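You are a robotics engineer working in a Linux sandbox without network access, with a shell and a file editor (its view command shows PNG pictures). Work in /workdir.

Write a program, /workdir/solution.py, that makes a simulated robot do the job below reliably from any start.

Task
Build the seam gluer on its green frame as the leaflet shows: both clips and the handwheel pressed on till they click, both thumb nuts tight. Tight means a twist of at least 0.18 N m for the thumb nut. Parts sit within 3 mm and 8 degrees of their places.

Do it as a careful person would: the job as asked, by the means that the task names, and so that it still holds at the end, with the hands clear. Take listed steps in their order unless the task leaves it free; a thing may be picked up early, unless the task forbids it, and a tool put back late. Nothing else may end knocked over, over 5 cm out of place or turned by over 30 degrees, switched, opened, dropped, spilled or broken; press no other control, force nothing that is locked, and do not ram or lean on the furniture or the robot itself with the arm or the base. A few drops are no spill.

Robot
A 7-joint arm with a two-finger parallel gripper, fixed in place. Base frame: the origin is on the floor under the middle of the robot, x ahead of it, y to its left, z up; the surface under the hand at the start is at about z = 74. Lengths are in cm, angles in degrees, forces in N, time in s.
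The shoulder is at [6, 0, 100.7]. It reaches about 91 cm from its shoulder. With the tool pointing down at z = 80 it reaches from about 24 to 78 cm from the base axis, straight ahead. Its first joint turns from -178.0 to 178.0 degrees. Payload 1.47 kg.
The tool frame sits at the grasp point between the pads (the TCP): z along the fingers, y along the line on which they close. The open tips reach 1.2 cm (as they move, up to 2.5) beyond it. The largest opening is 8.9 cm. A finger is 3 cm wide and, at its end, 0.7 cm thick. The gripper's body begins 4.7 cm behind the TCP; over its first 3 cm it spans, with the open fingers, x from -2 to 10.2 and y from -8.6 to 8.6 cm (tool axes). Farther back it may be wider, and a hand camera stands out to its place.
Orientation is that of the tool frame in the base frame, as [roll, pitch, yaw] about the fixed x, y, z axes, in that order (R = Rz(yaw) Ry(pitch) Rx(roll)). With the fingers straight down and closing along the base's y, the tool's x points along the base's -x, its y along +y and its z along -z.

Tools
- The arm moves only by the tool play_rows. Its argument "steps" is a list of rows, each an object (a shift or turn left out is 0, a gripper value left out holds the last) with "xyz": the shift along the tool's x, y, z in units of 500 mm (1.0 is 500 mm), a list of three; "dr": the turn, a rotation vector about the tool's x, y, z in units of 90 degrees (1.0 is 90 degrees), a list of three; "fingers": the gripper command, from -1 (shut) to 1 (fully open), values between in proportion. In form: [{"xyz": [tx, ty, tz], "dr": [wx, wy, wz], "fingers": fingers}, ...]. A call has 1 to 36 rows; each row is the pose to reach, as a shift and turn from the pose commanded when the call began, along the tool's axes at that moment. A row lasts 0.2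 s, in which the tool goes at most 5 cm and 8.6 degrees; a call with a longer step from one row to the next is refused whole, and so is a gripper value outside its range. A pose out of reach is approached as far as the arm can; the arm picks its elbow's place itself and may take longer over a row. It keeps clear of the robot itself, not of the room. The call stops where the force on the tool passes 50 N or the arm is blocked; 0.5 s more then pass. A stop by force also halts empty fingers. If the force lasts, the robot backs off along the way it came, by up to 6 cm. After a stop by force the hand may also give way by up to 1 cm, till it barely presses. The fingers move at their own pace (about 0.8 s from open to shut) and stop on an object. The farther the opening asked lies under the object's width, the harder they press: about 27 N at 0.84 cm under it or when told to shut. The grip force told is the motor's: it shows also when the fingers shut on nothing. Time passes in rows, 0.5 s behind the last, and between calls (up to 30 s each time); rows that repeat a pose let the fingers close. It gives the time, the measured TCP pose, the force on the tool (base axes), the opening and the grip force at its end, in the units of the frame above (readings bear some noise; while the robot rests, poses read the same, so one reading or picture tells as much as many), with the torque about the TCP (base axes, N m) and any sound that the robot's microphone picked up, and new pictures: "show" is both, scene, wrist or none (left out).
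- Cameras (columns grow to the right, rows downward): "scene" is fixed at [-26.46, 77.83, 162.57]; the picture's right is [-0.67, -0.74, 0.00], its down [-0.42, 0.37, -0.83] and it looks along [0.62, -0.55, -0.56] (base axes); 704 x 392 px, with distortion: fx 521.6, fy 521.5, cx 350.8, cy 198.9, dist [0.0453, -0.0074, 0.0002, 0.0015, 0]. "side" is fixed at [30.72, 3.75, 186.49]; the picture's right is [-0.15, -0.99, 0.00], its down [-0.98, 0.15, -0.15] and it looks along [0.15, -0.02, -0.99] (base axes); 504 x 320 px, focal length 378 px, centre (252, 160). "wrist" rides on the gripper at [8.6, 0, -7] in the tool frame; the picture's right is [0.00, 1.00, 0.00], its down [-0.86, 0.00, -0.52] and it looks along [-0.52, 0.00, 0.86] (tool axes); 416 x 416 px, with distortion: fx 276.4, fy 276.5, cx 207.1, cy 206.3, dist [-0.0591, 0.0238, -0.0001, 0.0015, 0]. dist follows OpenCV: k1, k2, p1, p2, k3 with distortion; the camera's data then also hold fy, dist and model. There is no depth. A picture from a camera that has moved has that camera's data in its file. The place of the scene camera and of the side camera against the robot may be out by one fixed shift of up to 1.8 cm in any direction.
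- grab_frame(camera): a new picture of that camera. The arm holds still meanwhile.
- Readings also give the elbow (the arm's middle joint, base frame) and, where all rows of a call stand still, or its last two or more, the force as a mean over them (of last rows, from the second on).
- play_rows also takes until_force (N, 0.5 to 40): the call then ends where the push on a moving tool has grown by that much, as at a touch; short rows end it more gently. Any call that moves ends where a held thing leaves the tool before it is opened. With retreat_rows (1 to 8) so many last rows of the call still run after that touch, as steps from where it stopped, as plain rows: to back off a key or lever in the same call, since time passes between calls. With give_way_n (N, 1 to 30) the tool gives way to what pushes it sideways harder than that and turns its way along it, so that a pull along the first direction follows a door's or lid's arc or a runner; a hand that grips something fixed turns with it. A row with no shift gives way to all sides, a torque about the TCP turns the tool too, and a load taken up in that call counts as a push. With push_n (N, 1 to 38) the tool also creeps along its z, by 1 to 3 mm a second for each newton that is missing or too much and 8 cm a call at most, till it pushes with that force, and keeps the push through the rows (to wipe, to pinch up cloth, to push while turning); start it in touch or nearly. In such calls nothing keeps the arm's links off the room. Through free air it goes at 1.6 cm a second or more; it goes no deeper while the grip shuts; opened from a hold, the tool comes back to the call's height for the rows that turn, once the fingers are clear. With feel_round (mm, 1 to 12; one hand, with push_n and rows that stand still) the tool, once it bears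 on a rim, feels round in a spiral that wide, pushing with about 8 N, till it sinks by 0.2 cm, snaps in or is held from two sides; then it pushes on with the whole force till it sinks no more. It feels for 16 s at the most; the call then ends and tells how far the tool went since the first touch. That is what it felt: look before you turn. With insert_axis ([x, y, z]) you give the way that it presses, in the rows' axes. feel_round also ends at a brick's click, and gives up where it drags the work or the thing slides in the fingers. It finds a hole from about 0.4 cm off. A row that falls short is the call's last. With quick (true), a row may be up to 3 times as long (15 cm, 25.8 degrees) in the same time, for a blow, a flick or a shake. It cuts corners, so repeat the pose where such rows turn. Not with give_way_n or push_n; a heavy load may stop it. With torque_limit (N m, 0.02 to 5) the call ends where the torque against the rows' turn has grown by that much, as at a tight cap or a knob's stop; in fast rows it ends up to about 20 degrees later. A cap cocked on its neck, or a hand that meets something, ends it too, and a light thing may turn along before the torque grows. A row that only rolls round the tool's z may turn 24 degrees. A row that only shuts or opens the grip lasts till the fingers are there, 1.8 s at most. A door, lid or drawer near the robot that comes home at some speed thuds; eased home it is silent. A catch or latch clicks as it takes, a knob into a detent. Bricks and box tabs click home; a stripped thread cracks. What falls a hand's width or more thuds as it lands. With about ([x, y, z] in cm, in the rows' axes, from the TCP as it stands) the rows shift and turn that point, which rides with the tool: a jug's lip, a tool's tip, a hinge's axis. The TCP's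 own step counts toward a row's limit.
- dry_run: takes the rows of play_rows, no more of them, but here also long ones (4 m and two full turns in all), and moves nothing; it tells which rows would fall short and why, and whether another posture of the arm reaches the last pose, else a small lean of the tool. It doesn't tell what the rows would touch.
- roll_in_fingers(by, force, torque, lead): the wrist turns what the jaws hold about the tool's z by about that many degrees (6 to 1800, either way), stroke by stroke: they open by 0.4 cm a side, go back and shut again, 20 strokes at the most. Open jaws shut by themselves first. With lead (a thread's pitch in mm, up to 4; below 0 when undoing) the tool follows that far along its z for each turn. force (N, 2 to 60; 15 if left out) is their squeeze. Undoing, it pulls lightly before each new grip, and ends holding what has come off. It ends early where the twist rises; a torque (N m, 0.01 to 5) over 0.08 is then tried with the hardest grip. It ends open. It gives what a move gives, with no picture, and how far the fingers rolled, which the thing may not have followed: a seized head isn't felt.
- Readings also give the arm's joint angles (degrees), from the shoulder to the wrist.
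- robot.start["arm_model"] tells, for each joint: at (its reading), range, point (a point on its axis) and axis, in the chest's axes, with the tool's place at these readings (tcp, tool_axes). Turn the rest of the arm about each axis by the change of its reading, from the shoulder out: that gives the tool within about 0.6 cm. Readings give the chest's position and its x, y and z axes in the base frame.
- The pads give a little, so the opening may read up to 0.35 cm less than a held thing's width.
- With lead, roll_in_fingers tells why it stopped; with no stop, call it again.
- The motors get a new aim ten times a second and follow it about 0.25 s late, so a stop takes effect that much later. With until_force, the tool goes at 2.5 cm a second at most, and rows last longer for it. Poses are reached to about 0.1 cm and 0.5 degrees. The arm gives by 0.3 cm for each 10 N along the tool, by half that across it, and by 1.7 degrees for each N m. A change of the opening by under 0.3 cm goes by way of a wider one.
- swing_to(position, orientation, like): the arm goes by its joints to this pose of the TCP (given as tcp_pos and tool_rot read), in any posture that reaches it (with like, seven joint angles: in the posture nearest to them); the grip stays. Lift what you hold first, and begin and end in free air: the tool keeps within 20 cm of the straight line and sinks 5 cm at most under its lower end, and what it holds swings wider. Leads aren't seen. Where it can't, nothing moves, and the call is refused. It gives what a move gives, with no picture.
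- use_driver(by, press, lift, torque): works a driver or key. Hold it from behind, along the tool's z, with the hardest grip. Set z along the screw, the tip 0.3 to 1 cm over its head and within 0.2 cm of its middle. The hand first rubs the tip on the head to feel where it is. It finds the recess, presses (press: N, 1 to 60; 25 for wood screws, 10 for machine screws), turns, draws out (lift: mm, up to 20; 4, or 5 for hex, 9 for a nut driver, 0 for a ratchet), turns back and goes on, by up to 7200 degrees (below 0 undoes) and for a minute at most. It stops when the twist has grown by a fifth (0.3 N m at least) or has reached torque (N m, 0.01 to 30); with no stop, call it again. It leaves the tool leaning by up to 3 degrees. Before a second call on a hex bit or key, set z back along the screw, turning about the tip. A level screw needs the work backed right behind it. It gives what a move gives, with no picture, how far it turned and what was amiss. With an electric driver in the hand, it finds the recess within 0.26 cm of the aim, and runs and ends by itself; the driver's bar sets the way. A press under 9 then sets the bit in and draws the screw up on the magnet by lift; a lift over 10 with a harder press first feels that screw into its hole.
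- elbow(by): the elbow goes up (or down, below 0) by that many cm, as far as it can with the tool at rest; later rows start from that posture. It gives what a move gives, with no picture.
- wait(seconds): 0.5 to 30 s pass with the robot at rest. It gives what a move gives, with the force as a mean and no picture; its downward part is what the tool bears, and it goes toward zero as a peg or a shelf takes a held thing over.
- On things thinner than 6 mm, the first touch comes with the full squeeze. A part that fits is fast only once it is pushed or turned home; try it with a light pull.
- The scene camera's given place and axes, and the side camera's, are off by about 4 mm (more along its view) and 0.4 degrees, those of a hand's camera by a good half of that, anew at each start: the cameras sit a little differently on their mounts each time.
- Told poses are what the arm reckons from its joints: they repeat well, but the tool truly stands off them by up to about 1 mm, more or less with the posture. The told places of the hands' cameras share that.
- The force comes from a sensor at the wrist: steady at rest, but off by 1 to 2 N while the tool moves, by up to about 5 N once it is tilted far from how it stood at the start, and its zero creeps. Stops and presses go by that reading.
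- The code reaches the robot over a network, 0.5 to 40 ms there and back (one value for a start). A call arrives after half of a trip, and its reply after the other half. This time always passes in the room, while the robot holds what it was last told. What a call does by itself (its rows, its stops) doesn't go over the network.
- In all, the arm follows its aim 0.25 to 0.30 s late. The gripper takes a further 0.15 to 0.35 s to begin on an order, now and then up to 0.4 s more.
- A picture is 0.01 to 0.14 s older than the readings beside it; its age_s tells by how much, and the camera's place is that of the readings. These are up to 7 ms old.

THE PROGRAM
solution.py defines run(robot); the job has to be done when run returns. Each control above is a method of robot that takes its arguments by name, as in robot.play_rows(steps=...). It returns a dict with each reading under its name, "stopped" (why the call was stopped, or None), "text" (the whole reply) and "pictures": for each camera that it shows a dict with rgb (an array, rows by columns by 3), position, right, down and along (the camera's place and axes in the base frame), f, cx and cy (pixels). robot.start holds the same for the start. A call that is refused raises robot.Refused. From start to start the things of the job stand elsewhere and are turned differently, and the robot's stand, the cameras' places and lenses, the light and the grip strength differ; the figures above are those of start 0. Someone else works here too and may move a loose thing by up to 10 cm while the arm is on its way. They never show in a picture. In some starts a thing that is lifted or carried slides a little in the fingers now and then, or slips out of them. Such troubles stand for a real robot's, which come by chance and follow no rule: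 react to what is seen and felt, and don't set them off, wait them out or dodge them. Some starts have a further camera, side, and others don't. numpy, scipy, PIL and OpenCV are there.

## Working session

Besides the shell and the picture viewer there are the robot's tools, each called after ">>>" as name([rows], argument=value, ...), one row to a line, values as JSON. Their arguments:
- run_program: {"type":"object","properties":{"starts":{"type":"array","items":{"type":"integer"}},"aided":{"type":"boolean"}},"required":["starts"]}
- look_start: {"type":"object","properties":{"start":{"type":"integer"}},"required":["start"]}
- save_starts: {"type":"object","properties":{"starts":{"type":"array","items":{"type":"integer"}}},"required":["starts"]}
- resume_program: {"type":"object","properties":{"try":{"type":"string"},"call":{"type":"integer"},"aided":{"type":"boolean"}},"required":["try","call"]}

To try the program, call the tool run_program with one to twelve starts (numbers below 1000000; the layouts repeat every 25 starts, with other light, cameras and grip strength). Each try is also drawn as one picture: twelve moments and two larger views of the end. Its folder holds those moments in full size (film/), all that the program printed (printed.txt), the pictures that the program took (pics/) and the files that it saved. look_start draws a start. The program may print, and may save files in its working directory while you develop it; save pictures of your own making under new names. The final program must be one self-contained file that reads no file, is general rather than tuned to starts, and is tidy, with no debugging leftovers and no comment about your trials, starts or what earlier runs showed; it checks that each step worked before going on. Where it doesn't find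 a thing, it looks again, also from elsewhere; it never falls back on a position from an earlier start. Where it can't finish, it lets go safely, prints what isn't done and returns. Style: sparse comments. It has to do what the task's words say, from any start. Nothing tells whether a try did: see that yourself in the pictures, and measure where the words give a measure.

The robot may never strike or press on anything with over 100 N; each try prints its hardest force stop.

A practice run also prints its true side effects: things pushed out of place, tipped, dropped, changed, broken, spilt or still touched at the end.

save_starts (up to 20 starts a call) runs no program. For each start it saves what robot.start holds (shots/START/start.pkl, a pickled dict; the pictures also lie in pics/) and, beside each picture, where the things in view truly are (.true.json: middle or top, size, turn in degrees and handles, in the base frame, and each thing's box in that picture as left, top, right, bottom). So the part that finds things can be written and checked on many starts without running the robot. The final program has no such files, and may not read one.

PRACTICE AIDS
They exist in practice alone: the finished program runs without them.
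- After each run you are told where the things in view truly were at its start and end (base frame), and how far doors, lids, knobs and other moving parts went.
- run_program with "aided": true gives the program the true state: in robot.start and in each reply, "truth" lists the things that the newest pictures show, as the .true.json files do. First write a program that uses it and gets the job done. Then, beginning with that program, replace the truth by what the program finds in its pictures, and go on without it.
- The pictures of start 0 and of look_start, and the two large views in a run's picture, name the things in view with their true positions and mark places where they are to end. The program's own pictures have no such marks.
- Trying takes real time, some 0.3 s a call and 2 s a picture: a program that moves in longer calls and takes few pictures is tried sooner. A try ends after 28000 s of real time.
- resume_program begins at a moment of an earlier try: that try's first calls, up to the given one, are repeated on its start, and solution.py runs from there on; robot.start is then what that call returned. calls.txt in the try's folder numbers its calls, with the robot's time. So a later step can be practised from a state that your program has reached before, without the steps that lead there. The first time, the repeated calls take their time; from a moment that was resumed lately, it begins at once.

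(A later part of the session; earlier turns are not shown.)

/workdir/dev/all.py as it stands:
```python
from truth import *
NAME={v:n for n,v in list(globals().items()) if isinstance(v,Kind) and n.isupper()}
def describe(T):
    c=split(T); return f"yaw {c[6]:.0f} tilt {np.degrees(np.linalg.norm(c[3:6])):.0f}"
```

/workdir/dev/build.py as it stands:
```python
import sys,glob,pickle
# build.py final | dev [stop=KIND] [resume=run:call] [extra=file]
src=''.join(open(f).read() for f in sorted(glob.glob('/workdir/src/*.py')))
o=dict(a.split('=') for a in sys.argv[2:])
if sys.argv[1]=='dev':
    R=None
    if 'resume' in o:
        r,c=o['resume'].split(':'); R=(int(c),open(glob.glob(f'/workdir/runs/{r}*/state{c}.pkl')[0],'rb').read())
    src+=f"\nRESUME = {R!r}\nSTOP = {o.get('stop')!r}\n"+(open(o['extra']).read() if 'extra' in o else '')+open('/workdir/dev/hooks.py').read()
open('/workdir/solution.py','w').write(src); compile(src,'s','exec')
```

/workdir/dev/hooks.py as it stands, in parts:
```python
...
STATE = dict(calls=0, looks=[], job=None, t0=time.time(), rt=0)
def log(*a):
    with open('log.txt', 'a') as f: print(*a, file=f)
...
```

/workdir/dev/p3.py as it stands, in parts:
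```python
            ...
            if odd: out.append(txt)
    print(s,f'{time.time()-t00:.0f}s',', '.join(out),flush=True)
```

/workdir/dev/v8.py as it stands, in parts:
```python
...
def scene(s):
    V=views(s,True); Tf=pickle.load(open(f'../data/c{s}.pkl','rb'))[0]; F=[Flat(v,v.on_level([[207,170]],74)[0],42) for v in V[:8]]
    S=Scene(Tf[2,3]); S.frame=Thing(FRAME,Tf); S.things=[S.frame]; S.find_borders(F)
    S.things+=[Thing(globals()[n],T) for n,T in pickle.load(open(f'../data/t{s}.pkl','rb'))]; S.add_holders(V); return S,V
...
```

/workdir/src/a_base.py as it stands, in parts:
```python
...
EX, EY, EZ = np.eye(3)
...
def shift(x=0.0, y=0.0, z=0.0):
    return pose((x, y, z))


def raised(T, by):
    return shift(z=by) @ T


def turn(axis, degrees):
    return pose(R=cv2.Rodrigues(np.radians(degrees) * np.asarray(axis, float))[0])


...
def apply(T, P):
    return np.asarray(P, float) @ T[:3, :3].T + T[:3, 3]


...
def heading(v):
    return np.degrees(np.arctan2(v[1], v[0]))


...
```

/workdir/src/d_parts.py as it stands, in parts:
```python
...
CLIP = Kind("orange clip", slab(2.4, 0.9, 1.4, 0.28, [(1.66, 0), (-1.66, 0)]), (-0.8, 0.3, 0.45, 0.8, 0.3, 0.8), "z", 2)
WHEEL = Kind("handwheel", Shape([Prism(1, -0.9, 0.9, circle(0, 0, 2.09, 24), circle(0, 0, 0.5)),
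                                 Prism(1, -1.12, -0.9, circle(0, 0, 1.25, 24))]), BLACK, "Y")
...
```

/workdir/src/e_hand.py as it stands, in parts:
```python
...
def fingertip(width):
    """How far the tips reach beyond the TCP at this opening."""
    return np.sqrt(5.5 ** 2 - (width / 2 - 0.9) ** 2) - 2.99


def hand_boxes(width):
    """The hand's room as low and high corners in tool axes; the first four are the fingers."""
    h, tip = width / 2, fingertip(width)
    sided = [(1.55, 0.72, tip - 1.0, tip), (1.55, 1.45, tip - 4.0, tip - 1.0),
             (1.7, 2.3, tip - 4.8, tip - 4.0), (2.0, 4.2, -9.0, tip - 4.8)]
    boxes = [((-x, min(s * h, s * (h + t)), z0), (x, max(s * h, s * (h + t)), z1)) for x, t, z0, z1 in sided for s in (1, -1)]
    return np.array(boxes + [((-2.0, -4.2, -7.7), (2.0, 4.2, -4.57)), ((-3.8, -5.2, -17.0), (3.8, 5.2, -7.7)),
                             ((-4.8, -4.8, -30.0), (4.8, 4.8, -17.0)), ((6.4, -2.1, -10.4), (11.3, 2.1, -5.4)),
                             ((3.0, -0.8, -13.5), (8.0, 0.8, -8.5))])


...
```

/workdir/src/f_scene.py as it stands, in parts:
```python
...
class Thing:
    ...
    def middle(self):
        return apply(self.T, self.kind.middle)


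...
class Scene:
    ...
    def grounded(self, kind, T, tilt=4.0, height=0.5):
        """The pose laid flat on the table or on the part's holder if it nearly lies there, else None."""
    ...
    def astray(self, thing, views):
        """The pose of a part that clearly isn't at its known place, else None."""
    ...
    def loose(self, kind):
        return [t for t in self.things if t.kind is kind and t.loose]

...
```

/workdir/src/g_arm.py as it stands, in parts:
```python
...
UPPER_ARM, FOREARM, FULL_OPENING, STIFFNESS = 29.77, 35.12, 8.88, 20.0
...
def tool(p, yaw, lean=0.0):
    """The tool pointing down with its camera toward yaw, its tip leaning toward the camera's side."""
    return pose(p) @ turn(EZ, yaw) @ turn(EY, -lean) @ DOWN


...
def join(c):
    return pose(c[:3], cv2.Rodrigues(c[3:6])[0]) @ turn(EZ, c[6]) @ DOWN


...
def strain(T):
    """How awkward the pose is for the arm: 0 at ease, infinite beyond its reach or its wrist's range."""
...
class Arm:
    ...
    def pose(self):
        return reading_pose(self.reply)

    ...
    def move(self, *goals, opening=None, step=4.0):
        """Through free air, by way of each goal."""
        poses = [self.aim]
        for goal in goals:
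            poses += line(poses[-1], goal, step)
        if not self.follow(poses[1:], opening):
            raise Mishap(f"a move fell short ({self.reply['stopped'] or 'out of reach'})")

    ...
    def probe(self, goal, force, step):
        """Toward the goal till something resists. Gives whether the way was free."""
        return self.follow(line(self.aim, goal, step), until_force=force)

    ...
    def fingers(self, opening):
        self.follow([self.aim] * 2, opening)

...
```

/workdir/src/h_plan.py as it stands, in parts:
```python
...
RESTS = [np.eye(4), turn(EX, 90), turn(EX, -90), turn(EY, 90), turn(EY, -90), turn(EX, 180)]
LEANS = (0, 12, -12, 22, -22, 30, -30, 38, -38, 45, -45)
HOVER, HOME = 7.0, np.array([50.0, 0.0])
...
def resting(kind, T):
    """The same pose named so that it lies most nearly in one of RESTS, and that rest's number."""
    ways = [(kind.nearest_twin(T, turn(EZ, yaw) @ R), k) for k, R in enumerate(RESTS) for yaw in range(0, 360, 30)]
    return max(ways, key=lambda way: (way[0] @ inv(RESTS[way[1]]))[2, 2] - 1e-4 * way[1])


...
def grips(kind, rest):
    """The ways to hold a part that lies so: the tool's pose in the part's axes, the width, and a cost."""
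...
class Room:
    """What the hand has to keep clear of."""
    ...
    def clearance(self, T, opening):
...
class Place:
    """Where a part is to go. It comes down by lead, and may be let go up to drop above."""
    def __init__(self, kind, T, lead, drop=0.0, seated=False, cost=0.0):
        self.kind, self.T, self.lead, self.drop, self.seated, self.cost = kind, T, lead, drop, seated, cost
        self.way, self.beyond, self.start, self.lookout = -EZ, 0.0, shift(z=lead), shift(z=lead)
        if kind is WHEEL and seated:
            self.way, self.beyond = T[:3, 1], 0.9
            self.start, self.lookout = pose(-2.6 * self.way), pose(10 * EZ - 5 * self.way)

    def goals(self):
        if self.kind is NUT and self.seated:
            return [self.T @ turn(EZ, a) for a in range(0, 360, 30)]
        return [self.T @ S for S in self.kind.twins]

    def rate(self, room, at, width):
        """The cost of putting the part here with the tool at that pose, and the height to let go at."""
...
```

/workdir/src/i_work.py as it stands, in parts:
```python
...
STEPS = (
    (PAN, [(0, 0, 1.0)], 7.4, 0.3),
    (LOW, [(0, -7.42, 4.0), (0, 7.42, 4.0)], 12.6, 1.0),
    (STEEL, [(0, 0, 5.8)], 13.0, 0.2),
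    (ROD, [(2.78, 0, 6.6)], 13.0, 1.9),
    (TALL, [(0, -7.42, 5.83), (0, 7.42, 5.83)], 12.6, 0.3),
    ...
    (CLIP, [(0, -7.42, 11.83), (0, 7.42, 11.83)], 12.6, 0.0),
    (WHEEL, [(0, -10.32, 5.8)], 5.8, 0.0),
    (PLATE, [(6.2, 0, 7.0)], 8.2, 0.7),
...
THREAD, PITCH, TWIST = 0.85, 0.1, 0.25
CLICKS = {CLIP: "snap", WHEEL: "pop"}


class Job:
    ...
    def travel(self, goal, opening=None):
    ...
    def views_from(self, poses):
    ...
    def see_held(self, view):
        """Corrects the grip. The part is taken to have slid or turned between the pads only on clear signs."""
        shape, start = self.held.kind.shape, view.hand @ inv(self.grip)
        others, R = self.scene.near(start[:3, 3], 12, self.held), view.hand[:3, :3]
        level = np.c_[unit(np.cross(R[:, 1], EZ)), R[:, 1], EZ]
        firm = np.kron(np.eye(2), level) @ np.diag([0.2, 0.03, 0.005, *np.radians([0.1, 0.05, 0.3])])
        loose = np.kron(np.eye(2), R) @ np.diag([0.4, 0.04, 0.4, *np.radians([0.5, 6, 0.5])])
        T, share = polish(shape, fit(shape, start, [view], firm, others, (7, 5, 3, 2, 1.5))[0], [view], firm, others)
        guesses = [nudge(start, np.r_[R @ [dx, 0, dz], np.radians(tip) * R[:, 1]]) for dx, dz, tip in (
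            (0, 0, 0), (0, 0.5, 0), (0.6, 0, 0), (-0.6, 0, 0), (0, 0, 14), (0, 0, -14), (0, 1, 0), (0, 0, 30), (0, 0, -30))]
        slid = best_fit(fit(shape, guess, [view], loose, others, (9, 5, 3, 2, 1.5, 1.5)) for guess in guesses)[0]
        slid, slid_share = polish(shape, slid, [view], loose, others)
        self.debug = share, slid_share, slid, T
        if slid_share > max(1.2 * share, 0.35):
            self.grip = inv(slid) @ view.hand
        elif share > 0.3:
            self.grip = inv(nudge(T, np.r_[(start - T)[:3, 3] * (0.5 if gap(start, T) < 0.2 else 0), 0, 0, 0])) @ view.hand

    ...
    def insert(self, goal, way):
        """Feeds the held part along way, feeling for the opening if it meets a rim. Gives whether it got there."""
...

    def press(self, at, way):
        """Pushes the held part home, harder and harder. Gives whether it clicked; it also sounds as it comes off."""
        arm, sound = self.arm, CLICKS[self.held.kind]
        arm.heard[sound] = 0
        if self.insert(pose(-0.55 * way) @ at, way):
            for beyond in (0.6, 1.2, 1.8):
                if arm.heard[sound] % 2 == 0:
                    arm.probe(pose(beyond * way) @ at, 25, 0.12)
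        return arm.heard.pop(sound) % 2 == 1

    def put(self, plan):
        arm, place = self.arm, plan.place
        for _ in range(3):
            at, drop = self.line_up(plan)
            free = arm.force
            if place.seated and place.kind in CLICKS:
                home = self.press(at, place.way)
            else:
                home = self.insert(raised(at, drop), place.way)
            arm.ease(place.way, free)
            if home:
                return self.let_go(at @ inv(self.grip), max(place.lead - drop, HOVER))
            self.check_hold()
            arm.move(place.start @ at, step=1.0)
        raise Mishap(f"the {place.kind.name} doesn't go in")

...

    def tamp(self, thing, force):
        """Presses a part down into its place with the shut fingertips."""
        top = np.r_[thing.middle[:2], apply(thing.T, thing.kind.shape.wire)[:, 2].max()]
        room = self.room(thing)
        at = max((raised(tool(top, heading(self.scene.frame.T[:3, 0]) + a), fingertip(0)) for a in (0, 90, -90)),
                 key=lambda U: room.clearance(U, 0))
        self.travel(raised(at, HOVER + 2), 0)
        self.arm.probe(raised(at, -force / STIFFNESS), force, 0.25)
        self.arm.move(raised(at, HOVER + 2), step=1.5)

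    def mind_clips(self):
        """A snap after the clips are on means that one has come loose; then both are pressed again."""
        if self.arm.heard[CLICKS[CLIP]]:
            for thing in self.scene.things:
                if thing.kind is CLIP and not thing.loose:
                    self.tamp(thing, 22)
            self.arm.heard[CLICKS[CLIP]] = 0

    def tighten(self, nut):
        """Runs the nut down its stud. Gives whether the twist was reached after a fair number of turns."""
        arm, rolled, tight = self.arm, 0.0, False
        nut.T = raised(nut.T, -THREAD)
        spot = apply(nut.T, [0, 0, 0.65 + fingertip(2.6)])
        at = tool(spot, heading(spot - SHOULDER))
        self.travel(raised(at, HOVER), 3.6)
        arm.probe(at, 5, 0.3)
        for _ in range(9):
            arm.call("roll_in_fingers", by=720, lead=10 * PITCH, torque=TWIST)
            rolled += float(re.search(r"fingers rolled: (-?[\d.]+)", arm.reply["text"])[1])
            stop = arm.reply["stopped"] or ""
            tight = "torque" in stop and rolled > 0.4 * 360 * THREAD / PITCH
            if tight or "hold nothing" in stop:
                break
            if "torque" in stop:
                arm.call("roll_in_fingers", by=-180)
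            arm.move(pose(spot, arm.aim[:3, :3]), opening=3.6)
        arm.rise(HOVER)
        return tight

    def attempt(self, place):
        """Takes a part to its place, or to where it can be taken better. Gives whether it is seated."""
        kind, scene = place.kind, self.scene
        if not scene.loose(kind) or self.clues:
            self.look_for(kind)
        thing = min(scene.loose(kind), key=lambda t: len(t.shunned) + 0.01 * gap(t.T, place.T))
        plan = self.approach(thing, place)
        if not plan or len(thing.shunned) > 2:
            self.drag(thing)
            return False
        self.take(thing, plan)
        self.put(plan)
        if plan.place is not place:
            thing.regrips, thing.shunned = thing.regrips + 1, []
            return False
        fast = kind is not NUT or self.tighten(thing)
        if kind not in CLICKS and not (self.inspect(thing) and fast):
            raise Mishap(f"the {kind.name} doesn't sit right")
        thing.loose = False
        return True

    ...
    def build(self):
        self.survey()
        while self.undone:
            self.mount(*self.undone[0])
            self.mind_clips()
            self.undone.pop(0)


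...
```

```bash
cd /workdir && python - <<'EOF'
def sub(f, a, b, n=1):
    s = open(f).read(); assert s.count(a) >= 1, (f, a); open(f, 'w').write(s.replace(a, b, n))
def between(f, a, b, new):
    s = open(f).read(); i = s.index(a); j = s.index(b, i); open(f, 'w').write(s[:i] + new + s[j:])
W='src/i_work.py'
sub('src/e_hand.py', '((-2.0, -4.2, -7.7), (2.0, 4.2, -4.57))', '((-2.0, -4.2, -7.7), (2.75, 4.2, -4.55))')
sub('src/h_plan.py', 'T[:3, 1], 0.9', 'T[:3, 1], 0.7')
sub('src/h_plan.py', 'pose(-2.6 * self.way), pose(10 * EZ - 5 * self.way)', 'pose(-2.8 * self.way), pose(10 * EZ - 5.4 * self.way)')
sub(W, '(0, -10.32, 5.8)', '(0, -9.9, 5.8)')
sub(W, 'CLICKS = {CLIP: "snap", WHEEL: "pop"}\n', 'LATCHING = (CLIP, WHEEL)\n')
sub(W, 'place.kind in CLICKS', 'place.kind in LATCHING')
sub(W, 'kind not in CLICKS', 'kind not in LATCHING')
sub(W, 'self.mind_clips()', 'self.mind_latches()')
sub('dev/hooks.py', 'CLICKS', 'LATCHING')
between(W, '    def press(self', '    def put(self', '''    def press(self, at, way):
        """Pushes the held part home, harder and harder. Gives whether it clicked."""
        arm = self.arm
        arm.heard["snap"] = 0
        if self.insert(pose(-0.55 * way) @ at, way):
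            for beyond in (0.6, 1.2, 1.8):
                if not arm.heard["snap"]:
                    arm.probe(pose(beyond * way) @ at, 25, 0.12)
        return arm.heard["snap"] > 0

''')
between(W, '    def tamp(self', '    def tighten(self', '''    def tamp(self, thing, force):
        """Presses a part into its place with the shut fingers."""
        arm, room, yaw = self.arm, self.room(thing), heading(self.scene.frame.T[:3, 0])
        way, spot, turns = -EZ, np.r_[thing.middle[:2], apply(thing.T, thing.kind.shape.wire)[:, 2].max()], (0, 90, -90)
        if thing.kind is WHEEL:
            way, spot, turns = thing.T[:3, 1], thing.middle - 2.55 * thing.T[:3, 1] - 0.5 * EZ, (-90,)
        at = max((raised(tool(spot, yaw + a), fingertip(0)) for a in turns), key=lambda T: room.clearance(T, 0))
        start = pose(-1.2 * way) @ at
        self.travel(raised(start, HOVER), 0)
        if arm.probe(start, force, 0.3):
            arm.probe(pose(force / STIFFNESS * way) @ at, force, 0.15)
        arm.move(raised(start, HOVER), step=1.5)

    def mind_latches(self):
        """A latch pops as it comes loose. They are all pressed again till a snap has answered each pop."""
        heard = self.arm.heard
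        heard["snap"] = 0
        for thing in 2 * [t for t in self.scene.things if t.kind in LATCHING and not t.loose]:
            if heard["pop"] > heard["snap"]:
                self.tamp(thing, 20)
        if heard["pop"] > heard["snap"]:
            print("A clip or the handwheel may be loose.")
        heard.clear()

''')
EOF
cat > dev/x1.py <<'EOF'

_ml = Job.mind_latches
def ml(self):
    _ml(self)
    W = [t for t in self.scene.things if t.kind is WHEEL and not t.loose]
    if W and not STATE.get('done'):
        STATE['done'] = 1
        V = self.views_from([self.scene.frame.T @ tool((0, -12.5, 19), a) for a in (-130, -60, 0)])
        log('WHEEL', self.scene.astray(W[0], V))
        self.tamp(W[0], 20)
Job.mind_latches = ml
EOF
python dev/build.py dev resume=017_start10:244 stop=PLATE extra=dev/x1.py; cd dev; export OMP_NUM_THREADS=1; (timeout 550 python p3.py 0 0 1 2 3 4 5 > ../out/a.txt 2>&1 &  timeout 550 python p3.py 0 6 7 8 9 10 11 > ../out/b.txt 2>&1; wait); cat ../out/a.txt ../out/b.txt
```

```text
0 30s LOW drag@[82. 21.][-13.   0.]/25 3/0, BLO drag@[88. 20.][-13.   0.]/45 3/0, CLIP LACK, WHE 1/22>/22 3/0/0
1 15s WHE 1/12>/12 2/12/12, NUT 2/30
2 17s TAL 4/38, WHE 1/12>/12 3/0/0
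3 19s BLO 4/38, WHE 1/12>/12 3/0/0, GUI 0/0> 1/0
4 14s CLI 5/38, WHE 1/12>/12 2/12/12, GUI 6/45> 1/0
5 16s LOW 5/38, WHE 1/22>/22 2/12/12, PLA 5/45> 2/0
6 18s BLO 1/12> 1/0, CLI drag@[ 66. -48.][-12.   4.]/15 1/0, WHE 1/22>/22 2/12/12, GUI 6/45> 1/0
7 14s TAL 3/45> 0/0, CLI 2/30, WHE 2/38>/38 2/12/12
8 15s WHE 1/22>/22 3/0/0, NUT 5/45
9 12s ROD LACK, CLI drag@[ 79. -38.][-2. 13.]/33 1/12, WHE 1/12>/12 2/12/12, NUT 2/30
10 16s WHE 1/12>/12 2/12/12, PLA drag@[71. 47.][ -2. -13.]/25 3/0, NUT 6/30
11 15s CLI 4/45, WHE 1/22>/22 3/0/0, PLA 7/38
```

>>> resume_program(try="017_start10", call=243)

```text
start 10: the program ran to its end; ended at 641 s after 74 calls; force stops 0; side effects: none; picture: runs/021_start10/film.png
truly, at the start (base frame, cm): low bronze bearing middle [39.2, 34.9, 74.9], turned -79.0 degrees; low bronze bearing middle [34.7, 39.9, 74.9], turned -177.0 degrees; tall white bearing middle [42.7, 11.9, 75.9], turned -23.0 degrees; tall white bearing middle [68.0, 13.8, 75.9], turned -129.0 degrees; black pressure block middle [68.6, 37.2, 75.0], turned 2.0 degrees; black pressure block middle [55.6, 27.6, 75.0], turned 12.0 degrees; steel paste roller middle [49.4, -21.3, 77.5], turned 0.0 degrees; red rubber roller middle [56.9, -20.2, 77.5], turned 0.0 degrees; brass metering rod middle [63.4, -19.1, 77.4], turned 0.0 degrees; paste pan middle [68.1, 26.0, 75.8], turned -94.0 degrees; feed table middle [53.3, 46.3, 75.7], turned -90.0 degrees; yellow delivery plate middle [70.4, 47.3, 74.4], turned -64.0 degrees; blue side guide middle [43.3, 20.0, 74.6], turned 154.0 degrees; blue side guide middle [52.9, 19.3, 74.6], turned 116.0 degrees; orange clip middle [62.7, -7.8, 74.7], turned -56.0 degrees; thumb nut middle [44.9, -7.2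, 74.7], turned -133.0 degrees
truly, at the end (base frame, cm): low bronze bearing middle [57.0, 10.7, 78.9], turned -90.0 degrees; tall white bearing middle [57.1, 10.7, 81.7], turned -90.0 degrees; tall white bearing middle [57.0, -4.1, 81.7], turned -91.0 degrees; black pressure block middle [57.0, 10.7, 84.7], turned -90.0 degrees; black pressure block middle [57.0, -4.1, 84.7], turned -90.0 degrees; steel paste roller middle [57.0, 2.3, 79.8], turned 0.0 degrees; red rubber roller middle [57.0, 3.3, 83.6], turned 0.0 degrees; brass metering rod middle [59.7, 4.3, 80.6], turned 0.0 degrees; paste pan middle [57.0, 3.3, 76.8], turned -90.0 degrees; feed table middle [53.3, 46.3, 75.7], turned -90.0 degrees; yellow delivery plate middle [70.4, 47.3, 74.4], turned -64.0 degrees; blue side guide middle [43.3, 20.0, 74.6], turned 154.0 degrees; blue side guide middle [52.9, 19.3, 74.6], turned 116.0 degrees; orange clip middle [57.0, -4.1, 86.5], turned -90.0 degrees; thumb nut middle [44.9, -7.2, 74.7], turned -133.0 degrees; orange clip middle [57.0, 10.7, 86.5], turned 91.0 degrees
the handwheel isn't where it was; trying again
the handwheel has slid too far; trying again
```

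```bash
cd /workdir; cat runs/021_start10/log.txt | grep -v "look$" | sed 's/  */ /g; s/\[ /[/g; s/ \]/]/g; s/q\[[^]]*\]//' | cut -c1-200
```

```text
== MOUNT WHEEL (0, -9.9, 5.8) after call 244 real 1 robot 0
 plan WHEEL at [71.19 -31.49 76.52] cost 0.7 pick [14.02 -34.76 4.92] yaw 0.8 tilt [0.2 -12.] w2.02 G[-0.2 -0.11 2.41] put [-22. -27.85 4.52] yaw 45.0 tilt [8.5 -8.5] drop 0.0 STAGE
 #245 t478 play 12 -> [13.99 -34.81 11.93] yaw 0.9 tilt [0.3 -11.7] F[0.3 -0.1 0.8] w5.47  
 confirm 0.71 moved [0.06 0.17 0.03] 1.1 
 plan WHEEL at [71.24 -31.32 76.55] cost 0.7 pick [14.08 -34.58 4.95] yaw -0.3 tilt [-0.1 -12.] w2.02 G[-0.2 -0.11 2.41] put [-22. -27.85 4.52] yaw 45.0 tilt [8.5 -8.5] drop 0.0 STAGE
 #247 t483 play 1 -> [14.1 -34.59 11.9] yaw -0.3 tilt [-0.1 -11.9] F[0.3 0. 0.8] w3.49  
 #248 t486 play 12 {'until_force': 6} -> [14.05 -34.69 5.95] yaw -0.2 tilt [-0. -11.9] F[0. 0. 0.6] w3.49  
 #249 t487 play 6 {'until_force': 5} -> [14.04 -34.66 4.87] yaw -0.3 tilt [-0.1 -11.9] F[-0.1 0.1 0.6] w3.49  
 #250 t489 play 2 -> [14.03 -34.66 4.9] yaw -0.3 tilt [-0.1 -11.9] F[0.1 -0.1 1.1] w2.20  
 #251 t490 play 5 -> [14.02 -34.63 11.85] yaw -0.2 tilt [0.1 -11.8] F[0.2 -0.1 0.] w2.20  
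 #252 t494 play 15 -> [-22.04 -27.91 9.46] yaw 44.8 tilt [8.2 -8.3] F[0.5 -0.4 0.7] w2.20  
 held 0.65 slid [-0. 0. -0.] 0.0 | firm [-0.01 0. -0.] | loose 0.69 [-0.09 -0.01 0.08] 8.9 
 #254 t496 play 4 -> [-21.95 -27.9 9.51] yaw 44.8 tilt [8.2 -8.3] F[0.1 -0.1 0.5] w2.20  
 aim -> tool [-21.97 -27.93 4.47] yaw 45.0 tilt [8.3 -8.3] drop 0.0
 #255 t500 play 21 {'until_force': 7} -> [-21.99 -27.93 4.47] yaw 44.8 tilt [8.2 -8.3] F[0. 0.1 0.9] w2.20  stopped in row 21: '
 #256 t502 play 2 -> [-21.99 -27.93 4.47] yaw 44.8 tilt [8.2 -8.3] F[-0.3 0. 0.6] w2.72  
 #257 t503 play 5 -> [-22. -27.92 11.48] yaw 44.8 tilt [8.2 -8.3] F[-0.1 0. 0.7] w2.72  
 #258 t505 play 7 -> [-22.04 -27.89 19.49] yaw 44.8 tilt [8.2 -8.3] F[-0.1 0.4 0.5] w2.72  
 plan WHEEL at [35.11 -24.43 76.11] cost 2.2 pick [-20.97 -28.6 3.56] yaw -45.0 tilt [8.5 8.5] w4.20 G[-0. -1.37 1.46] put [0. -11.27 7.26] yaw -90.0 tilt [12. -0.] drop 0.0 direct
 #259 t510 play 15 -> [-20.9 -28.62 10.57] yaw -45.0 tilt [8.2 8.3] F[0.1 0.3 0.5] w5.73  
 confirm LOST
 MISHAP the handwheel isn't where it was
 #261 t512 play 8 -> [-20.95 -28.57 19.55] yaw -44.9 tilt [8.2 8.2] F[-0.2 0. 0.8] w5.73  
 LOOK FOR WHEEL
 #262 t515 play 11 -> [-22.73 -30.04 19.48] yaw -110.2 tilt [-0.1 -0.1] F[0.1 0. 0.7] w8.88  
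 #264 t518 play 10 -> [-19.95 -29.31 19.46] yaw -39.9 tilt [-0.1 0.2] F[0.1 0.2 0.6] w8.88  
 #266 t520 play 10 -> [-19.7 -26.41 19.54] yaw 30.2 tilt [-0.2 0.1] F[-0.2 -0.2 0.6] w8.88  
 stray [-19.38 -25.08 2.12] r[-0.7 1.2 -134.8] 0.70 ; [-3.22 -12.67 1.12] r[90. 2.2 2.2] 0.23 ;
 #268 t529 play 22 -> [-21.22 -26.73 19.54] yaw -134.4 tilt [0.1 -0.1] F[0. -0.2 0.5] w8.88  
 #270 t532 play 9 -> [-18.56 -27.37 19.45] yaw -69.5 tilt [0.1 0.1] F[-0.1 0.1 1.] w8.88  
 #272 t534 play 10 -> [-16.95 -25. 19.51] yaw 0.6 tilt [-0.1 0.1] F[0. 0.1 0.6] w8.88  
 #274 t536 play 9 -> [-18.42 -22.71 19.45] yaw 65.5 tilt [-0. -0.] F[-0.6 0.1 0.8] w8.88  
 stray [-19.4 -25.08 2.11] r[-0.1 0.2 -134.5] 0.70 ; [-3.36 -12.68 1.12] r[90.1 0. 0.] 0.24 ;
 plan WHEEL at [37.49 -21.72 76.11] cost 4.0 pick [-20.38 -24.12 3.56] yaw -44.5 tilt [-8.3 -8.4] w4.20 G[-0. -1.37 1.46] put [0. -11.27 7.26] yaw 90.0 tilt [12. -0.] drop 0.0 direct
 #276 t546 play 17 -> [-20.36 -24.07 10.54] yaw -44.5 tilt [-8.2 -8.3] F[-0.2 -0.1 0.6] w5.68  
 confirm 0.63 moved [0.05 -0.02 -0.] 0.5 
 plan WHEEL at [37.54 -21.75 76.11] cost 4.0 pick [-20.32 -24.14 3.56] yaw -45.0 tilt [-8.5 -8.5] w4.20 G[-0. -1.37 1.46] put [0. -11.27 7.26] yaw 90.0 tilt [12. -0.] drop 0.0 direct
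 #278 t548 play 1 -> [-20.28 -24.16 10.59] yaw -45.0 tilt [-8.3 -8.3] F[0. 0.1 0.7] w5.68  
 #279 t551 play 13 {'until_force': 6} -> [-20.32 -24.09 4.57] yaw -45.0 tilt [-8.6 -8.5] F[0. 0. 0.4] w5.68  
 #280 t553 play 6 {'until_force': 5} -> [-20.28 -24.1 3.57] yaw -45.0 tilt [-8.6 -8.5] F[-0.3 0. 0.8] w5.68  
 #281 t555 play 2 -> [-20.29 -24.09 3.54] yaw -45.0 tilt [-8.6 -8.4] F[-0.1 -0.1 0.9] w4.05  
 #282 t557 play 5 -> [-20.34 -24.09 10.6] yaw -45.0 tilt [-8.6 -8.6] F[-0.1 0.3 0.1] w4.05  
 #283 t562 play 24 -> [-0.06 -16.69 17.34] yaw 90.1 tilt [12.3 -0.4] F[-0.1 -0.2 0.5] w4.05  
 held 0.33 slid [-0.41 -0.09 0.36] 3.8 | firm [-0.05 -0.04 -0.01] | loose 0.41 [-0.41 -0.09 0.36] 3.8 
 MISHAP the handwheel has slid too far
 #285 t563 play 2 -> [-0.05 -16.69 19.46] yaw 90.0 tilt [12.2 -0.3] F[-0.1 -0.3 0.4] w4.05  
 #286 t566 play 11 -> [-22.81 -25.58 14.02] yaw 44.6 tilt [5.4 -5.8] F[-0.2 0. 0.4] w4.05  
 #287 t574 play 36 {'until_force': 4} -> [-22.81 -25.55 5.27] yaw 44.7 tilt [5.7 -6.] F[-0.3 0. 0.5] w4.05  
 #288 t576 play 6 {'until_force': 4} -> [-22.78 -25.57 3.77] yaw 44.7 tilt [5.7 -6.] F[0. 0.1 0.4] w4.05  
 #289 t577 play 2 -> [-22.78 -25.57 3.77] yaw 44.7 tilt [5.7 -6.] F[-0.3 0. 0.8] w4.56  
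 #290 t578 play 5 -> [-22.81 -25.52 10.73] yaw 44.6 tilt [5.7 -6.1] F[-0.1 0. 0.9] w4.56  
 plan WHEEL at [34.76 -21.68 75.84] cost 2.3 pick [-23.11 -25.86 3.29] yaw -135.1 tilt [8.5 -8.6] w4.20 G[-0. -1.37 1.46] put [0. -11.27 7.26] yaw -90.0 tilt [12. -0.] drop 0.0 direct
 #291 t586 play 25 -> [-23.13 -25.88 10.31] yaw -135.4 tilt [8.6 -8.7] F[-0.2 -0.3 1.1] w5.68  
 confirm 0.64 moved [0.23 0.16 0.27] 179.8 
 plan WHEEL at [34.99 -21.52 76.11] cost 2.2 pick [-21.09 -23.91 3.56] yaw 45.1 tilt [-8.5 8.5] w4.20 G[-0. -1.37 1.46] put [0. -11.27 7.26] yaw -90.0 tilt [12. -0.] drop 0.0 direct
 #293 t593 play 28 -> [-21.09 -23.91 10.62] yaw 45.1 tilt [-8.6 8.5] F[-0.1 0.2 0.3] w5.68  
 confirm 0.58 moved [0.06 0.11 0.] 0.3 
 plan WHEEL at [35.05 -21.41 76.11] cost 2.2 pick [-21.04 -23.8 3.56] yaw 45.3 tilt [-8.5 8.4] w4.20 G[-0. -1.37 1.46] put [0. -11.27 7.26] yaw -90.0 tilt [12. -0.] drop 0.0 direct
 #295 t596 play 1 -> [-21. -23.82 10.59] yaw 45.5 tilt [-8.7 8.4] F[-0.1 0. 0.6] w5.68  
 #296 t599 play 13 {'until_force': 6} -> [-21.04 -23.77 4.56] yaw 45.5 tilt [-8.7 8.4] F[-0.3 -0.2 0.7] w5.68  
 #297 t600 play 6 {'until_force': 5} -> [-21.05 -23.77 3.61] yaw 45.4 tilt [-8.7 8.4] F[-0.5 0.3 1.] w5.68  
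 #298 t602 play 2 -> [-21.04 -23.77 3.6] yaw 45.4 tilt [-8.7 8.4] F[-0.4 0. 0.8] w4.07  
 #299 t604 play 5 -> [-21.02 -23.76 10.59] yaw 45.4 tilt [-8.7 8.4] F[-0.2 0. 0.2] w4.07  
 #300 t610 play 24 -> [0.1 -16.63 17.3] yaw -90.0 tilt [12.2 0.] F[-0.4 -0.2 0.2] w4.07  
 held 0.36 slid [-0.02 -0.01 0.01] 0.1 | firm [-0.03 -0.02 0.01] | loose 0.40 [-0.18 -0.02 0.12] 1.4 
 #302 t611 play 4 -> [-0.1 -14.05 7.24] yaw -89.9 tilt [12.1 0.1] F[-0.5 0.2 0.5] w4.07  
 aim -> tool [0.01 -11.3 7.3] yaw -89.9 tilt [12.1 0.] drop 0.0
 #303 t614 play 10 {'until_force': 7} -> [0. -11.75 7.27] yaw -89.9 tilt [12. 0.1] F[-0.2 -0.4 0.] w4.07  
 #304 t616 play 9 {'until_force': 25} -> [-0.06 -11.21 7.33] yaw -89.8 tilt [11.9 0.1] F[-1.7 -8.5 0.8] w4.07  heard: snap
 #305 t617 play 4 -> [-0.05 -11.21 7.32] yaw -89.8 tilt [11.9 0.1] F[-0.8 -3.2 0.5] w4.07  
 #306 t619 play 2 -> [-0.04 -11.07 7.29] yaw -89.8 tilt [11.9 0.1] F[-0.5 0. 0.6] w4.56  
 #307 t620 play 5 -> [-0.02 -11.16 14.26] yaw -89.9 tilt [12.2 0.2] F[-0.5 0.1 0.5] w4.56  
 #308 t622 play 7 -> [-0.02 -12.51 18.93] yaw -130.3 tilt [0. 0.] F[-0.5 0.1 0.7] w8.88  
 #310 t625 play 10 -> [-0.01 -12.5 19.01] yaw -60.1 tilt [-0. 0.] F[-0.3 0.2 0.5] w8.88  
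 #312 t627 play 9 -> [-0.01 -12.42 18.97] yaw -0.0 tilt [0.2 -0.] F[-0.5 0.1 0.8] w8.88  
 inspect ok 0.47 free 0.48 [-0.09 0.1 -0.08] 0.3 
WHEEL None
 #314 t631 play 13 -> [0. -13.7 14.65] yaw -90.0 tilt [0.4 -0.1] F[-0.2 0. 0.7] w0.00  
 #315 t636 play 24 {'until_force': 20} -> [0.05 -13.75 7.75] yaw -89.9 tilt [0.3 -0.2] F[-0.4 0. 0.9] w0.00  
 #316 t640 play 15 {'until_force': 20} -> [-0.03 -12.54 7.75] yaw -90.7 tilt [-0.6 -0.2] F[0.5 -12.9 0.6] w0.00  
 #317 t641 play 5 -> [0.05 -13.74 14.74] yaw -90.0 tilt [0.2 -0.2] F[-0.3 0.1 0.3] w0.00  heard: pop
== MOUNT PLATE (6.2, 0, 7.0) after call 317 real 210 robot 185
END real 208s robot 185 cpu 24
```

```bash
cd /workdir/dev; cat > v16.py <<'EOF'
from v8 import *
for s in (10,6,7):
    S,V=scene(s); Tf=S.frame.T; w=S.loose(WHEEL)[0]; w.T=S.grounded(WHEEL,w.T)
    for kind,seats,*_ in STEPS[:8]:
        for seat,t in zip(seats,S.loose(kind)): t.T=Tf@shift(*seat); t.loose=False
    place=Place(WHEEL,Tf@shift(0,-9.9,5.8),1,0,True); room=Room(S,w); T,rest=resting(WHEEL,w.T)
    print(s,Tf[:3,3],w.middle,T[:3,1],[(round(heading(T[:3,0])),sh.low[0]) for sh,T in S.borders])
    for g,width,cost in grips(WHEEL,rest):
        if width<4: continue
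        r=min(place.rate(room,goal@g,width)[0] for goal in place.goals()); at=place.T@g
        c=room.clearance(pose(0.7*place.way)@at,width+.45)
        if c>0.02 and cost<4:
            picks=[(round(strain(T@turn(EY,ro)@g),1),round(room.clearance(T@turn(EY,ro)@g,width),1)) for ro in (0,-10,-20,-30,10,20,30)]
            print('  ',g[:3,3].round(2),describe(at),f'cost {cost:.1f} rate {r:.1f} clr {c:.2f}',' '.join(f'{a}/{b}' for a,b in picks))
EOF
export OMP_NUM_THREADS=1; python v16.py | cut -c1-170 | awk 'NR<=26 || /^[0-9]/ || /-1.2 |-1.37/' | head -70
```

```text
10 [56.998  3.273 73.995] [ 71.095 -31.42   76.537] [0.008 1.    0.   ] [(-3, np.float64(15.75)), (-90, np.float64(45.25))]
   [-0.   -1.37  2.11] yaw 90 tilt 12 cost 2.8 rate 0.5 clr 0.37 inf/0.0 1.8/0.0 0.6/0.0 0.6/0.0 inf/0.0 inf/0.0 inf/0.0
   [-0.   -1.37  1.81] yaw 90 tilt 12 cost 2.3 rate 0.3 clr 0.43 inf/0.0 1.8/0.0 0.6/0.0 0.6/0.0 inf/0.0 inf/0.0 inf/0.0
   [-0.   -1.37  1.46] yaw 90 tilt 12 cost 2.2 rate 0.1 clr 0.51 inf/0.0 1.9/0.0 0.6/0.0 0.6/0.0 inf/0.0 inf/0.0 inf/0.0
   [-0.   -1.37  0.96] yaw 90 tilt 12 cost 2.4 rate 0.8 clr 0.45 inf/0.0 1.9/0.0 0.6/0.0 0.6/0.0 inf/0.0 inf/0.0 inf/0.0
   [-0.   -1.51  1.94] yaw 90 tilt 22 cost 2.9 rate 1.1 clr 0.16 inf/0.0 inf/0.0 1.0/0.0 0.7/0.0 inf/0.0 inf/0.0 inf/0.0
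   [-0.   -1.51  1.59] yaw 90 tilt 22 cost 2.8 rate 0.7 clr 0.29 inf/0.0 inf/0.0 1.1/0.0 0.7/0.0 inf/0.0 inf/0.0 inf/0.0
   [-0.   -1.51  1.09] yaw 90 tilt 22 cost 2.9 rate 0.4 clr 0.42 inf/0.0 inf/0.0 1.2/0.0 0.7/0.0 inf/0.0 inf/0.0 inf/0.0
   [-0.   -1.61  1.99] yaw 90 tilt 30 cost 3.3 rate inf clr 0.06 inf/0.0 inf/0.0 inf/0.0 0.7/0.0 inf/0.0 inf/0.0 inf/0.0
   [-0.   -1.61  1.64] yaw 90 tilt 30 cost 3.2 rate inf clr 0.06 inf/0.0 inf/0.0 inf/0.0 0.8/0.0 inf/0.0 inf/0.0 inf/0.0
   [-0.   -1.61  1.14] yaw 90 tilt 30 cost 3.4 rate 0.7 clr 0.31 inf/0.0 inf/0.0 inf/0.0 1.0/0.0 inf/0.0 inf/0.0 inf/0.0
   [-0.   -1.71  1.14] yaw 90 tilt 38 cost 3.8 rate 1.3 clr 0.11 inf/0.0 inf/0.0 inf/0.0 inf/0.0 inf/0.0 inf/0.0 inf/0.0
   [-0.   -1.2   2.29] yaw -90 tilt 0 cost 2.8 rate inf clr 0.08 inf/0.0 0.0/0.0 0.0/0.0 0.3/0.0 inf/0.0 inf/0.0 inf/0.0
   [-0.   -1.2   2.09] yaw -90 tilt 0 cost 2.5 rate inf clr 0.08 inf/0.0 0.0/0.0 0.0/0.0 0.3/0.0 inf/0.0 inf/0.0 inf/0.0
   [-0.   -1.2   1.84] yaw -90 tilt 0 cost 2.1 rate inf clr 0.08 inf/0.0 0.0/0.0 0.0/0.0 0.3/0.0 inf/0.0 inf/0.0 inf/0.0
   [-0.   -1.2   1.54] yaw -90 tilt 0 cost 1.6 rate inf clr 0.08 inf/0.0 0.0/0.0 0.0/0.0 0.3/0.0 inf/0.0 inf/0.0 inf/0.0
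   [-0.   -0.77  0.96] yaw -90 tilt 12 cost 1.6 rate inf clr 0.02 inf/0.0 1.1/0.0 0.0/0.0 0.0/0.0 inf/0.0 inf/0.0 inf/0.0
   [-0.   -1.37  2.11] yaw -90 tilt 12 cost 2.8 rate 0.4 clr 0.37 inf/0.0 1.2/0.0 0.0/0.0 0.0/0.0 inf/0.0 inf/0.0 inf/0.0
   [-0.   -1.37  1.81] yaw -90 tilt 12 cost 2.3 rate 0.2 clr 0.43 inf/0.0 1.3/0.0 0.0/0.0 0.0/0.0 inf/0.0 inf/0.0 inf/0.0
   [-0.   -1.37  1.46] yaw -90 tilt 12 cost 2.2 rate 0.0 clr 0.51 inf/0.0 1.3/0.0 0.0/0.0 0.0/0.0 inf/0.0 inf/0.0 inf/0.0
   [-0.   -1.37  0.96] yaw -90 tilt 12 cost 2.4 rate 0.0 clr 0.58 inf/0.0 1.4/0.0 0.0/0.0 0.0/0.0 inf/0.0 inf/0.0 inf/0.0
   [-0.   -1.51  1.94] yaw -90 tilt 22 cost 2.9 rate 1.0 clr 0.16 inf/0.0 inf/0.0 0.3/0.0 0.0/0.0 inf/0.0 inf/0.0 inf/0.0
   [-0.   -1.51  1.59] yaw -90 tilt 22 cost 2.8 rate 0.6 clr 0.29 inf/0.0 inf/0.0 0.4/0.0 0.0/0.0 inf/0.0 inf/0.0 inf/0.0
   [-0.   -1.51  1.09] yaw -90 tilt 22 cost 2.9 rate 0.3 clr 0.42 inf/0.0 inf/0.0 0.6/0.0 0.0/0.0 inf/0.0 inf/0.0 inf/0.0
   [-0.   -1.61  1.99] yaw -90 tilt 30 cost 3.3 rate inf clr 0.06 inf/0.0 inf/0.0 inf/0.0 0.0/0.0 inf/0.0 inf/0.0 inf/0.0
   [-0.   -1.61  1.64] yaw -90 tilt 30 cost 3.2 rate inf clr 0.06 inf/0.0 inf/0.0 inf/0.0 0.0/0.0 inf/0.0 inf/0.0 inf/0.0
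6 [56.997 -6.745 73.935] [ 71.158 -41.496  76.477] [0.017 1.    0.   ] [(-5, np.float64(15.5)), (-3, np.float64(17.5)), (0, np.float64(20.25)), (-90, np.float64(46.0))]
   [-0.   -1.37  2.11] yaw 90 tilt 12 cost 2.8 rate 0.7 clr 0.37 inf/0.0 inf/0.0 inf/0.0 1.4/0.0 inf/0.0 inf/0.0 inf/0.0
   [-0.   -1.37  1.81] yaw 90 tilt 12 cost 2.3 rate 0.6 clr 0.43 inf/0.0 inf/0.0 inf/0.0 1.6/0.0 inf/0.0 inf/0.0 inf/0.0
   [-0.   -1.37  1.46] yaw 90 tilt 12 cost 2.2 rate 0.4 clr 0.51 inf/0.0 inf/0.0 inf/0.0 1.7/0.0 inf/0.0 inf/0.0 inf/0.0
   [-0.   -1.37  0.96] yaw 90 tilt 12 cost 2.4 rate 1.1 clr 0.45 inf/0.0 inf/0.0 inf/0.0 1.9/0.0 inf/0.0 inf/0.0 inf/0.0
   [-0.   -1.2   2.29] yaw -90 tilt 0 cost 2.8 rate inf clr 0.08 inf/0.0 inf/0.0 0.4/0.0 0.0/0.0 inf/0.0 inf/0.0 inf/0.0
   [-0.   -1.2   2.09] yaw -90 tilt 0 cost 2.5 rate inf clr 0.08 inf/0.0 inf/0.0 0.4/0.0 0.0/0.0 inf/0.0 inf/0.0 inf/0.0
   [-0.   -1.2   1.84] yaw -90 tilt 0 cost 2.1 rate inf clr 0.08 inf/0.0 inf/0.0 0.5/0.0 0.0/0.0 inf/0.0 inf/0.0 inf/0.0
   [-0.   -1.2   1.54] yaw -90 tilt 0 cost 1.6 rate inf clr 0.08 inf/0.0 inf/0.0 0.6/0.0 0.0/0.0 inf/0.0 inf/0.0 inf/0.0
   [-0.   -1.37  2.11] yaw -90 tilt 12 cost 2.8 rate 0.4 clr 0.37 inf/0.0 inf/0.0 inf/0.0 0.7/0.0 inf/0.0 inf/0.0 inf/0.0
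   [-0.   -1.37  1.81] yaw -90 tilt 12 cost 2.3 rate 0.2 clr 0.43 inf/0.0 inf/0.0 inf/0.0 0.8/0.0 inf/0.0 inf/0.0 inf/0.0
   [-0.   -1.37  1.46] yaw -90 tilt 12 cost 2.2 rate 0.0 clr 0.51 inf/0.0 inf/0.0 inf/0.0 0.9/0.0 inf/0.0 inf/0.0 inf/0.0
   [-0.   -1.37  0.96] yaw -90 tilt 12 cost 2.4 rate 0.0 clr 0.58 inf/0.0 inf/0.0 inf/0.0 1.1/0.0 inf/0.0 inf/0.0 inf/0.0
7 [62.071 -6.703 74.114] [ 76.216 -41.312  76.656] [0.032 0.999 0.   ] [(0, np.float64(20.0)), (-90, np.float64(45.5))]
   [-0.   -1.37  2.11] yaw 90 tilt 12 cost 2.8 rate 0.7 clr 0.37 inf/0.0 inf/0.0 inf/0.0 inf/0.0 inf/0.0 inf/0.0 inf/0.0
   [-0.   -1.37  1.81] yaw 90 tilt 12 cost 2.3 rate 0.5 clr 0.43 inf/0.0 inf/0.0 inf/0.0 inf/0.0 inf/0.0 inf/0.0 inf/0.0
   [-0.   -1.37  1.46] yaw 90 tilt 12 cost 2.2 rate 0.3 clr 0.51 inf/0.0 inf/0.0 inf/0.0 inf/0.0 inf/0.0 inf/0.0 inf/0.0
   [-0.   -1.37  0.96] yaw 90 tilt 12 cost 2.4 rate 1.0 clr 0.45 inf/0.0 inf/0.0 inf/0.0 inf/0.0 inf/0.0 inf/0.0 inf/0.0
   [-0.   -1.2   2.29] yaw -90 tilt 0 cost 2.8 rate inf clr 0.08 inf/0.0 inf/0.0 inf/0.0 1.2/0.0 inf/0.0 inf/0.0 inf/0.0
   [-0.   -1.2   2.09] yaw -90 tilt 0 cost 2.5 rate inf clr 0.08 inf/0.0 inf/0.0 inf/0.0 1.3/0.0 inf/0.0 inf/0.0 inf/0.0
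   [-0.   -1.2   1.84] yaw -90 tilt 0 cost 2.1 rate 1.3 clr 0.08 inf/0.0 inf/0.0 inf/0.0 1.4/0.0 inf/0.0 inf/0.0 inf/0.0
   [-0.   -1.2   1.54] yaw -90 tilt 0 cost 1.6 rate inf clr 0.08 inf/0.0 inf/0.0 inf/0.0 1.6/0.0 inf/0.0 inf/0.0 inf/0.0
   [-0.   -1.37  2.11] yaw -90 tilt 12 cost 2.8 rate 0.4 clr 0.37 inf/0.0 inf/0.0 inf/0.0 inf/0.0 inf/0.0 inf/0.0 inf/0.0
   [-0.   -1.37  1.81] yaw -90 tilt 12 cost 2.3 rate 0.2 clr 0.43 inf/0.0 inf/0.0 inf/0.0 inf/0.0 inf/0.0 inf/0.0 inf/0.0
   [-0.   -1.37  1.46] yaw -90 tilt 12 cost 2.2 rate 0.0 clr 0.51 inf/0.0 inf/0.0 inf/0.0 inf/0.0 inf/0.0 inf/0.0 inf/0.0
   [-0.   -1.37  0.96] yaw -90 tilt 12 cost 2.4 rate 0.0 clr 0.58 inf/0.0 inf/0.0 inf/0.0 inf/0.0 inf/0.0 inf/0.0 inf/0.0
```

```bash
cd /workdir && python - <<'EOF'
def sub(f, a, b, n=1):
    s = open(f).read(); assert s.count(a) >= 1, (f, a); open(f, 'w').write(s.replace(a, b, n))
W='src/i_work.py'
sub('src/h_plan.py', 'LEANS = (0, 12, -12,', 'LEANS = (0, 6, -6, 13, -13,')
sub('src/h_plan.py', 'T[:3, 1], 0.7', 'T[:3, 1], 0.6')
sub(W, '        arm.move(raised(start, HOVER), step=1.5)\n', '        arm.move(pose(-1.2 * way) @ arm.pose, raised(start, HOVER), step=1.0)\n')
sub(W, 'max(1.2 * share, 0.35)', 'max(1.2 * share, share + 0.12, 0.35)')
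sub('dev/p3.py', "print(s,f'{time.time()-t00:.0f}s',", "print(s,Tf[:2,3].round(0),f'{time.time()-t00:.0f}s',")
EOF
cd dev; export OMP_NUM_THREADS=1; (timeout 550 python p3.py 0 0 1 2 3 4 5 > ../out/a.txt 2>&1 &  timeout 550 python p3.py 0 6 7 8 9 10 11 > ../out/b.txt 2>&1; wait); cat ../out/a.txt ../out/b.txt
```

```text
0 [57. -7.] 39s LOW drag@[82. 21.][-13.   0.]/25 3/0, BLO drag@[88. 20.][-13.   0.]/45 2/6, CLIP LACK, WHE 1/22>/22 2/6/6
1 [57. -2.] 18s WHE 1/13>/13 2/6/6, NUT 2/30
2 [57. -2.] 19s TAL 4/38, WHE 1/13>/13 2/6/6
3 [57. -2.] 21s BLO 4/38, WHE 1/13>/13 2/6/6, GUI 0/0> 1/0
4 [57.  3.] 16s CLI 5/38, WHE 0/6>/6 2/6/6, GUI 6/45> 1/0
5 [57. -7.] 18s LOW 5/38, WHE 1/22>/22 2/6/6, PLA 5/45> 2/0
6 [57. -7.] 22s BLO 1/13> 1/0, CLI drag@[ 66. -48.][-12.   4.]/15 0/6, WHE 1/22>/22 2/6/6, GUI 6/45> 1/0
7 [62. -7.] 16s TAL 3/45> 0/0, CLI 2/30, WHE 2/33>/13 2/6/6
8 [57. -7.] 18s WHE 1/22>/22 2/6/6, NUT 5/45
9 [57.  3.] 14s ROD LACK, CLI drag@[ 79. -38.][-2. 13.]/33 1/13, WHE 0/6>/6 2/6/6, NUT 2/30
10 [57.  3.] 18s WHE 0/6>/6 2/6/6, PLA drag@[71. 47.][ -2. -13.]/25 3/0, NUT 6/30
11 [57. -7.] 16s CLI 4/45, WHE 1/22>/22 2/6/6, PLA 7/38
```

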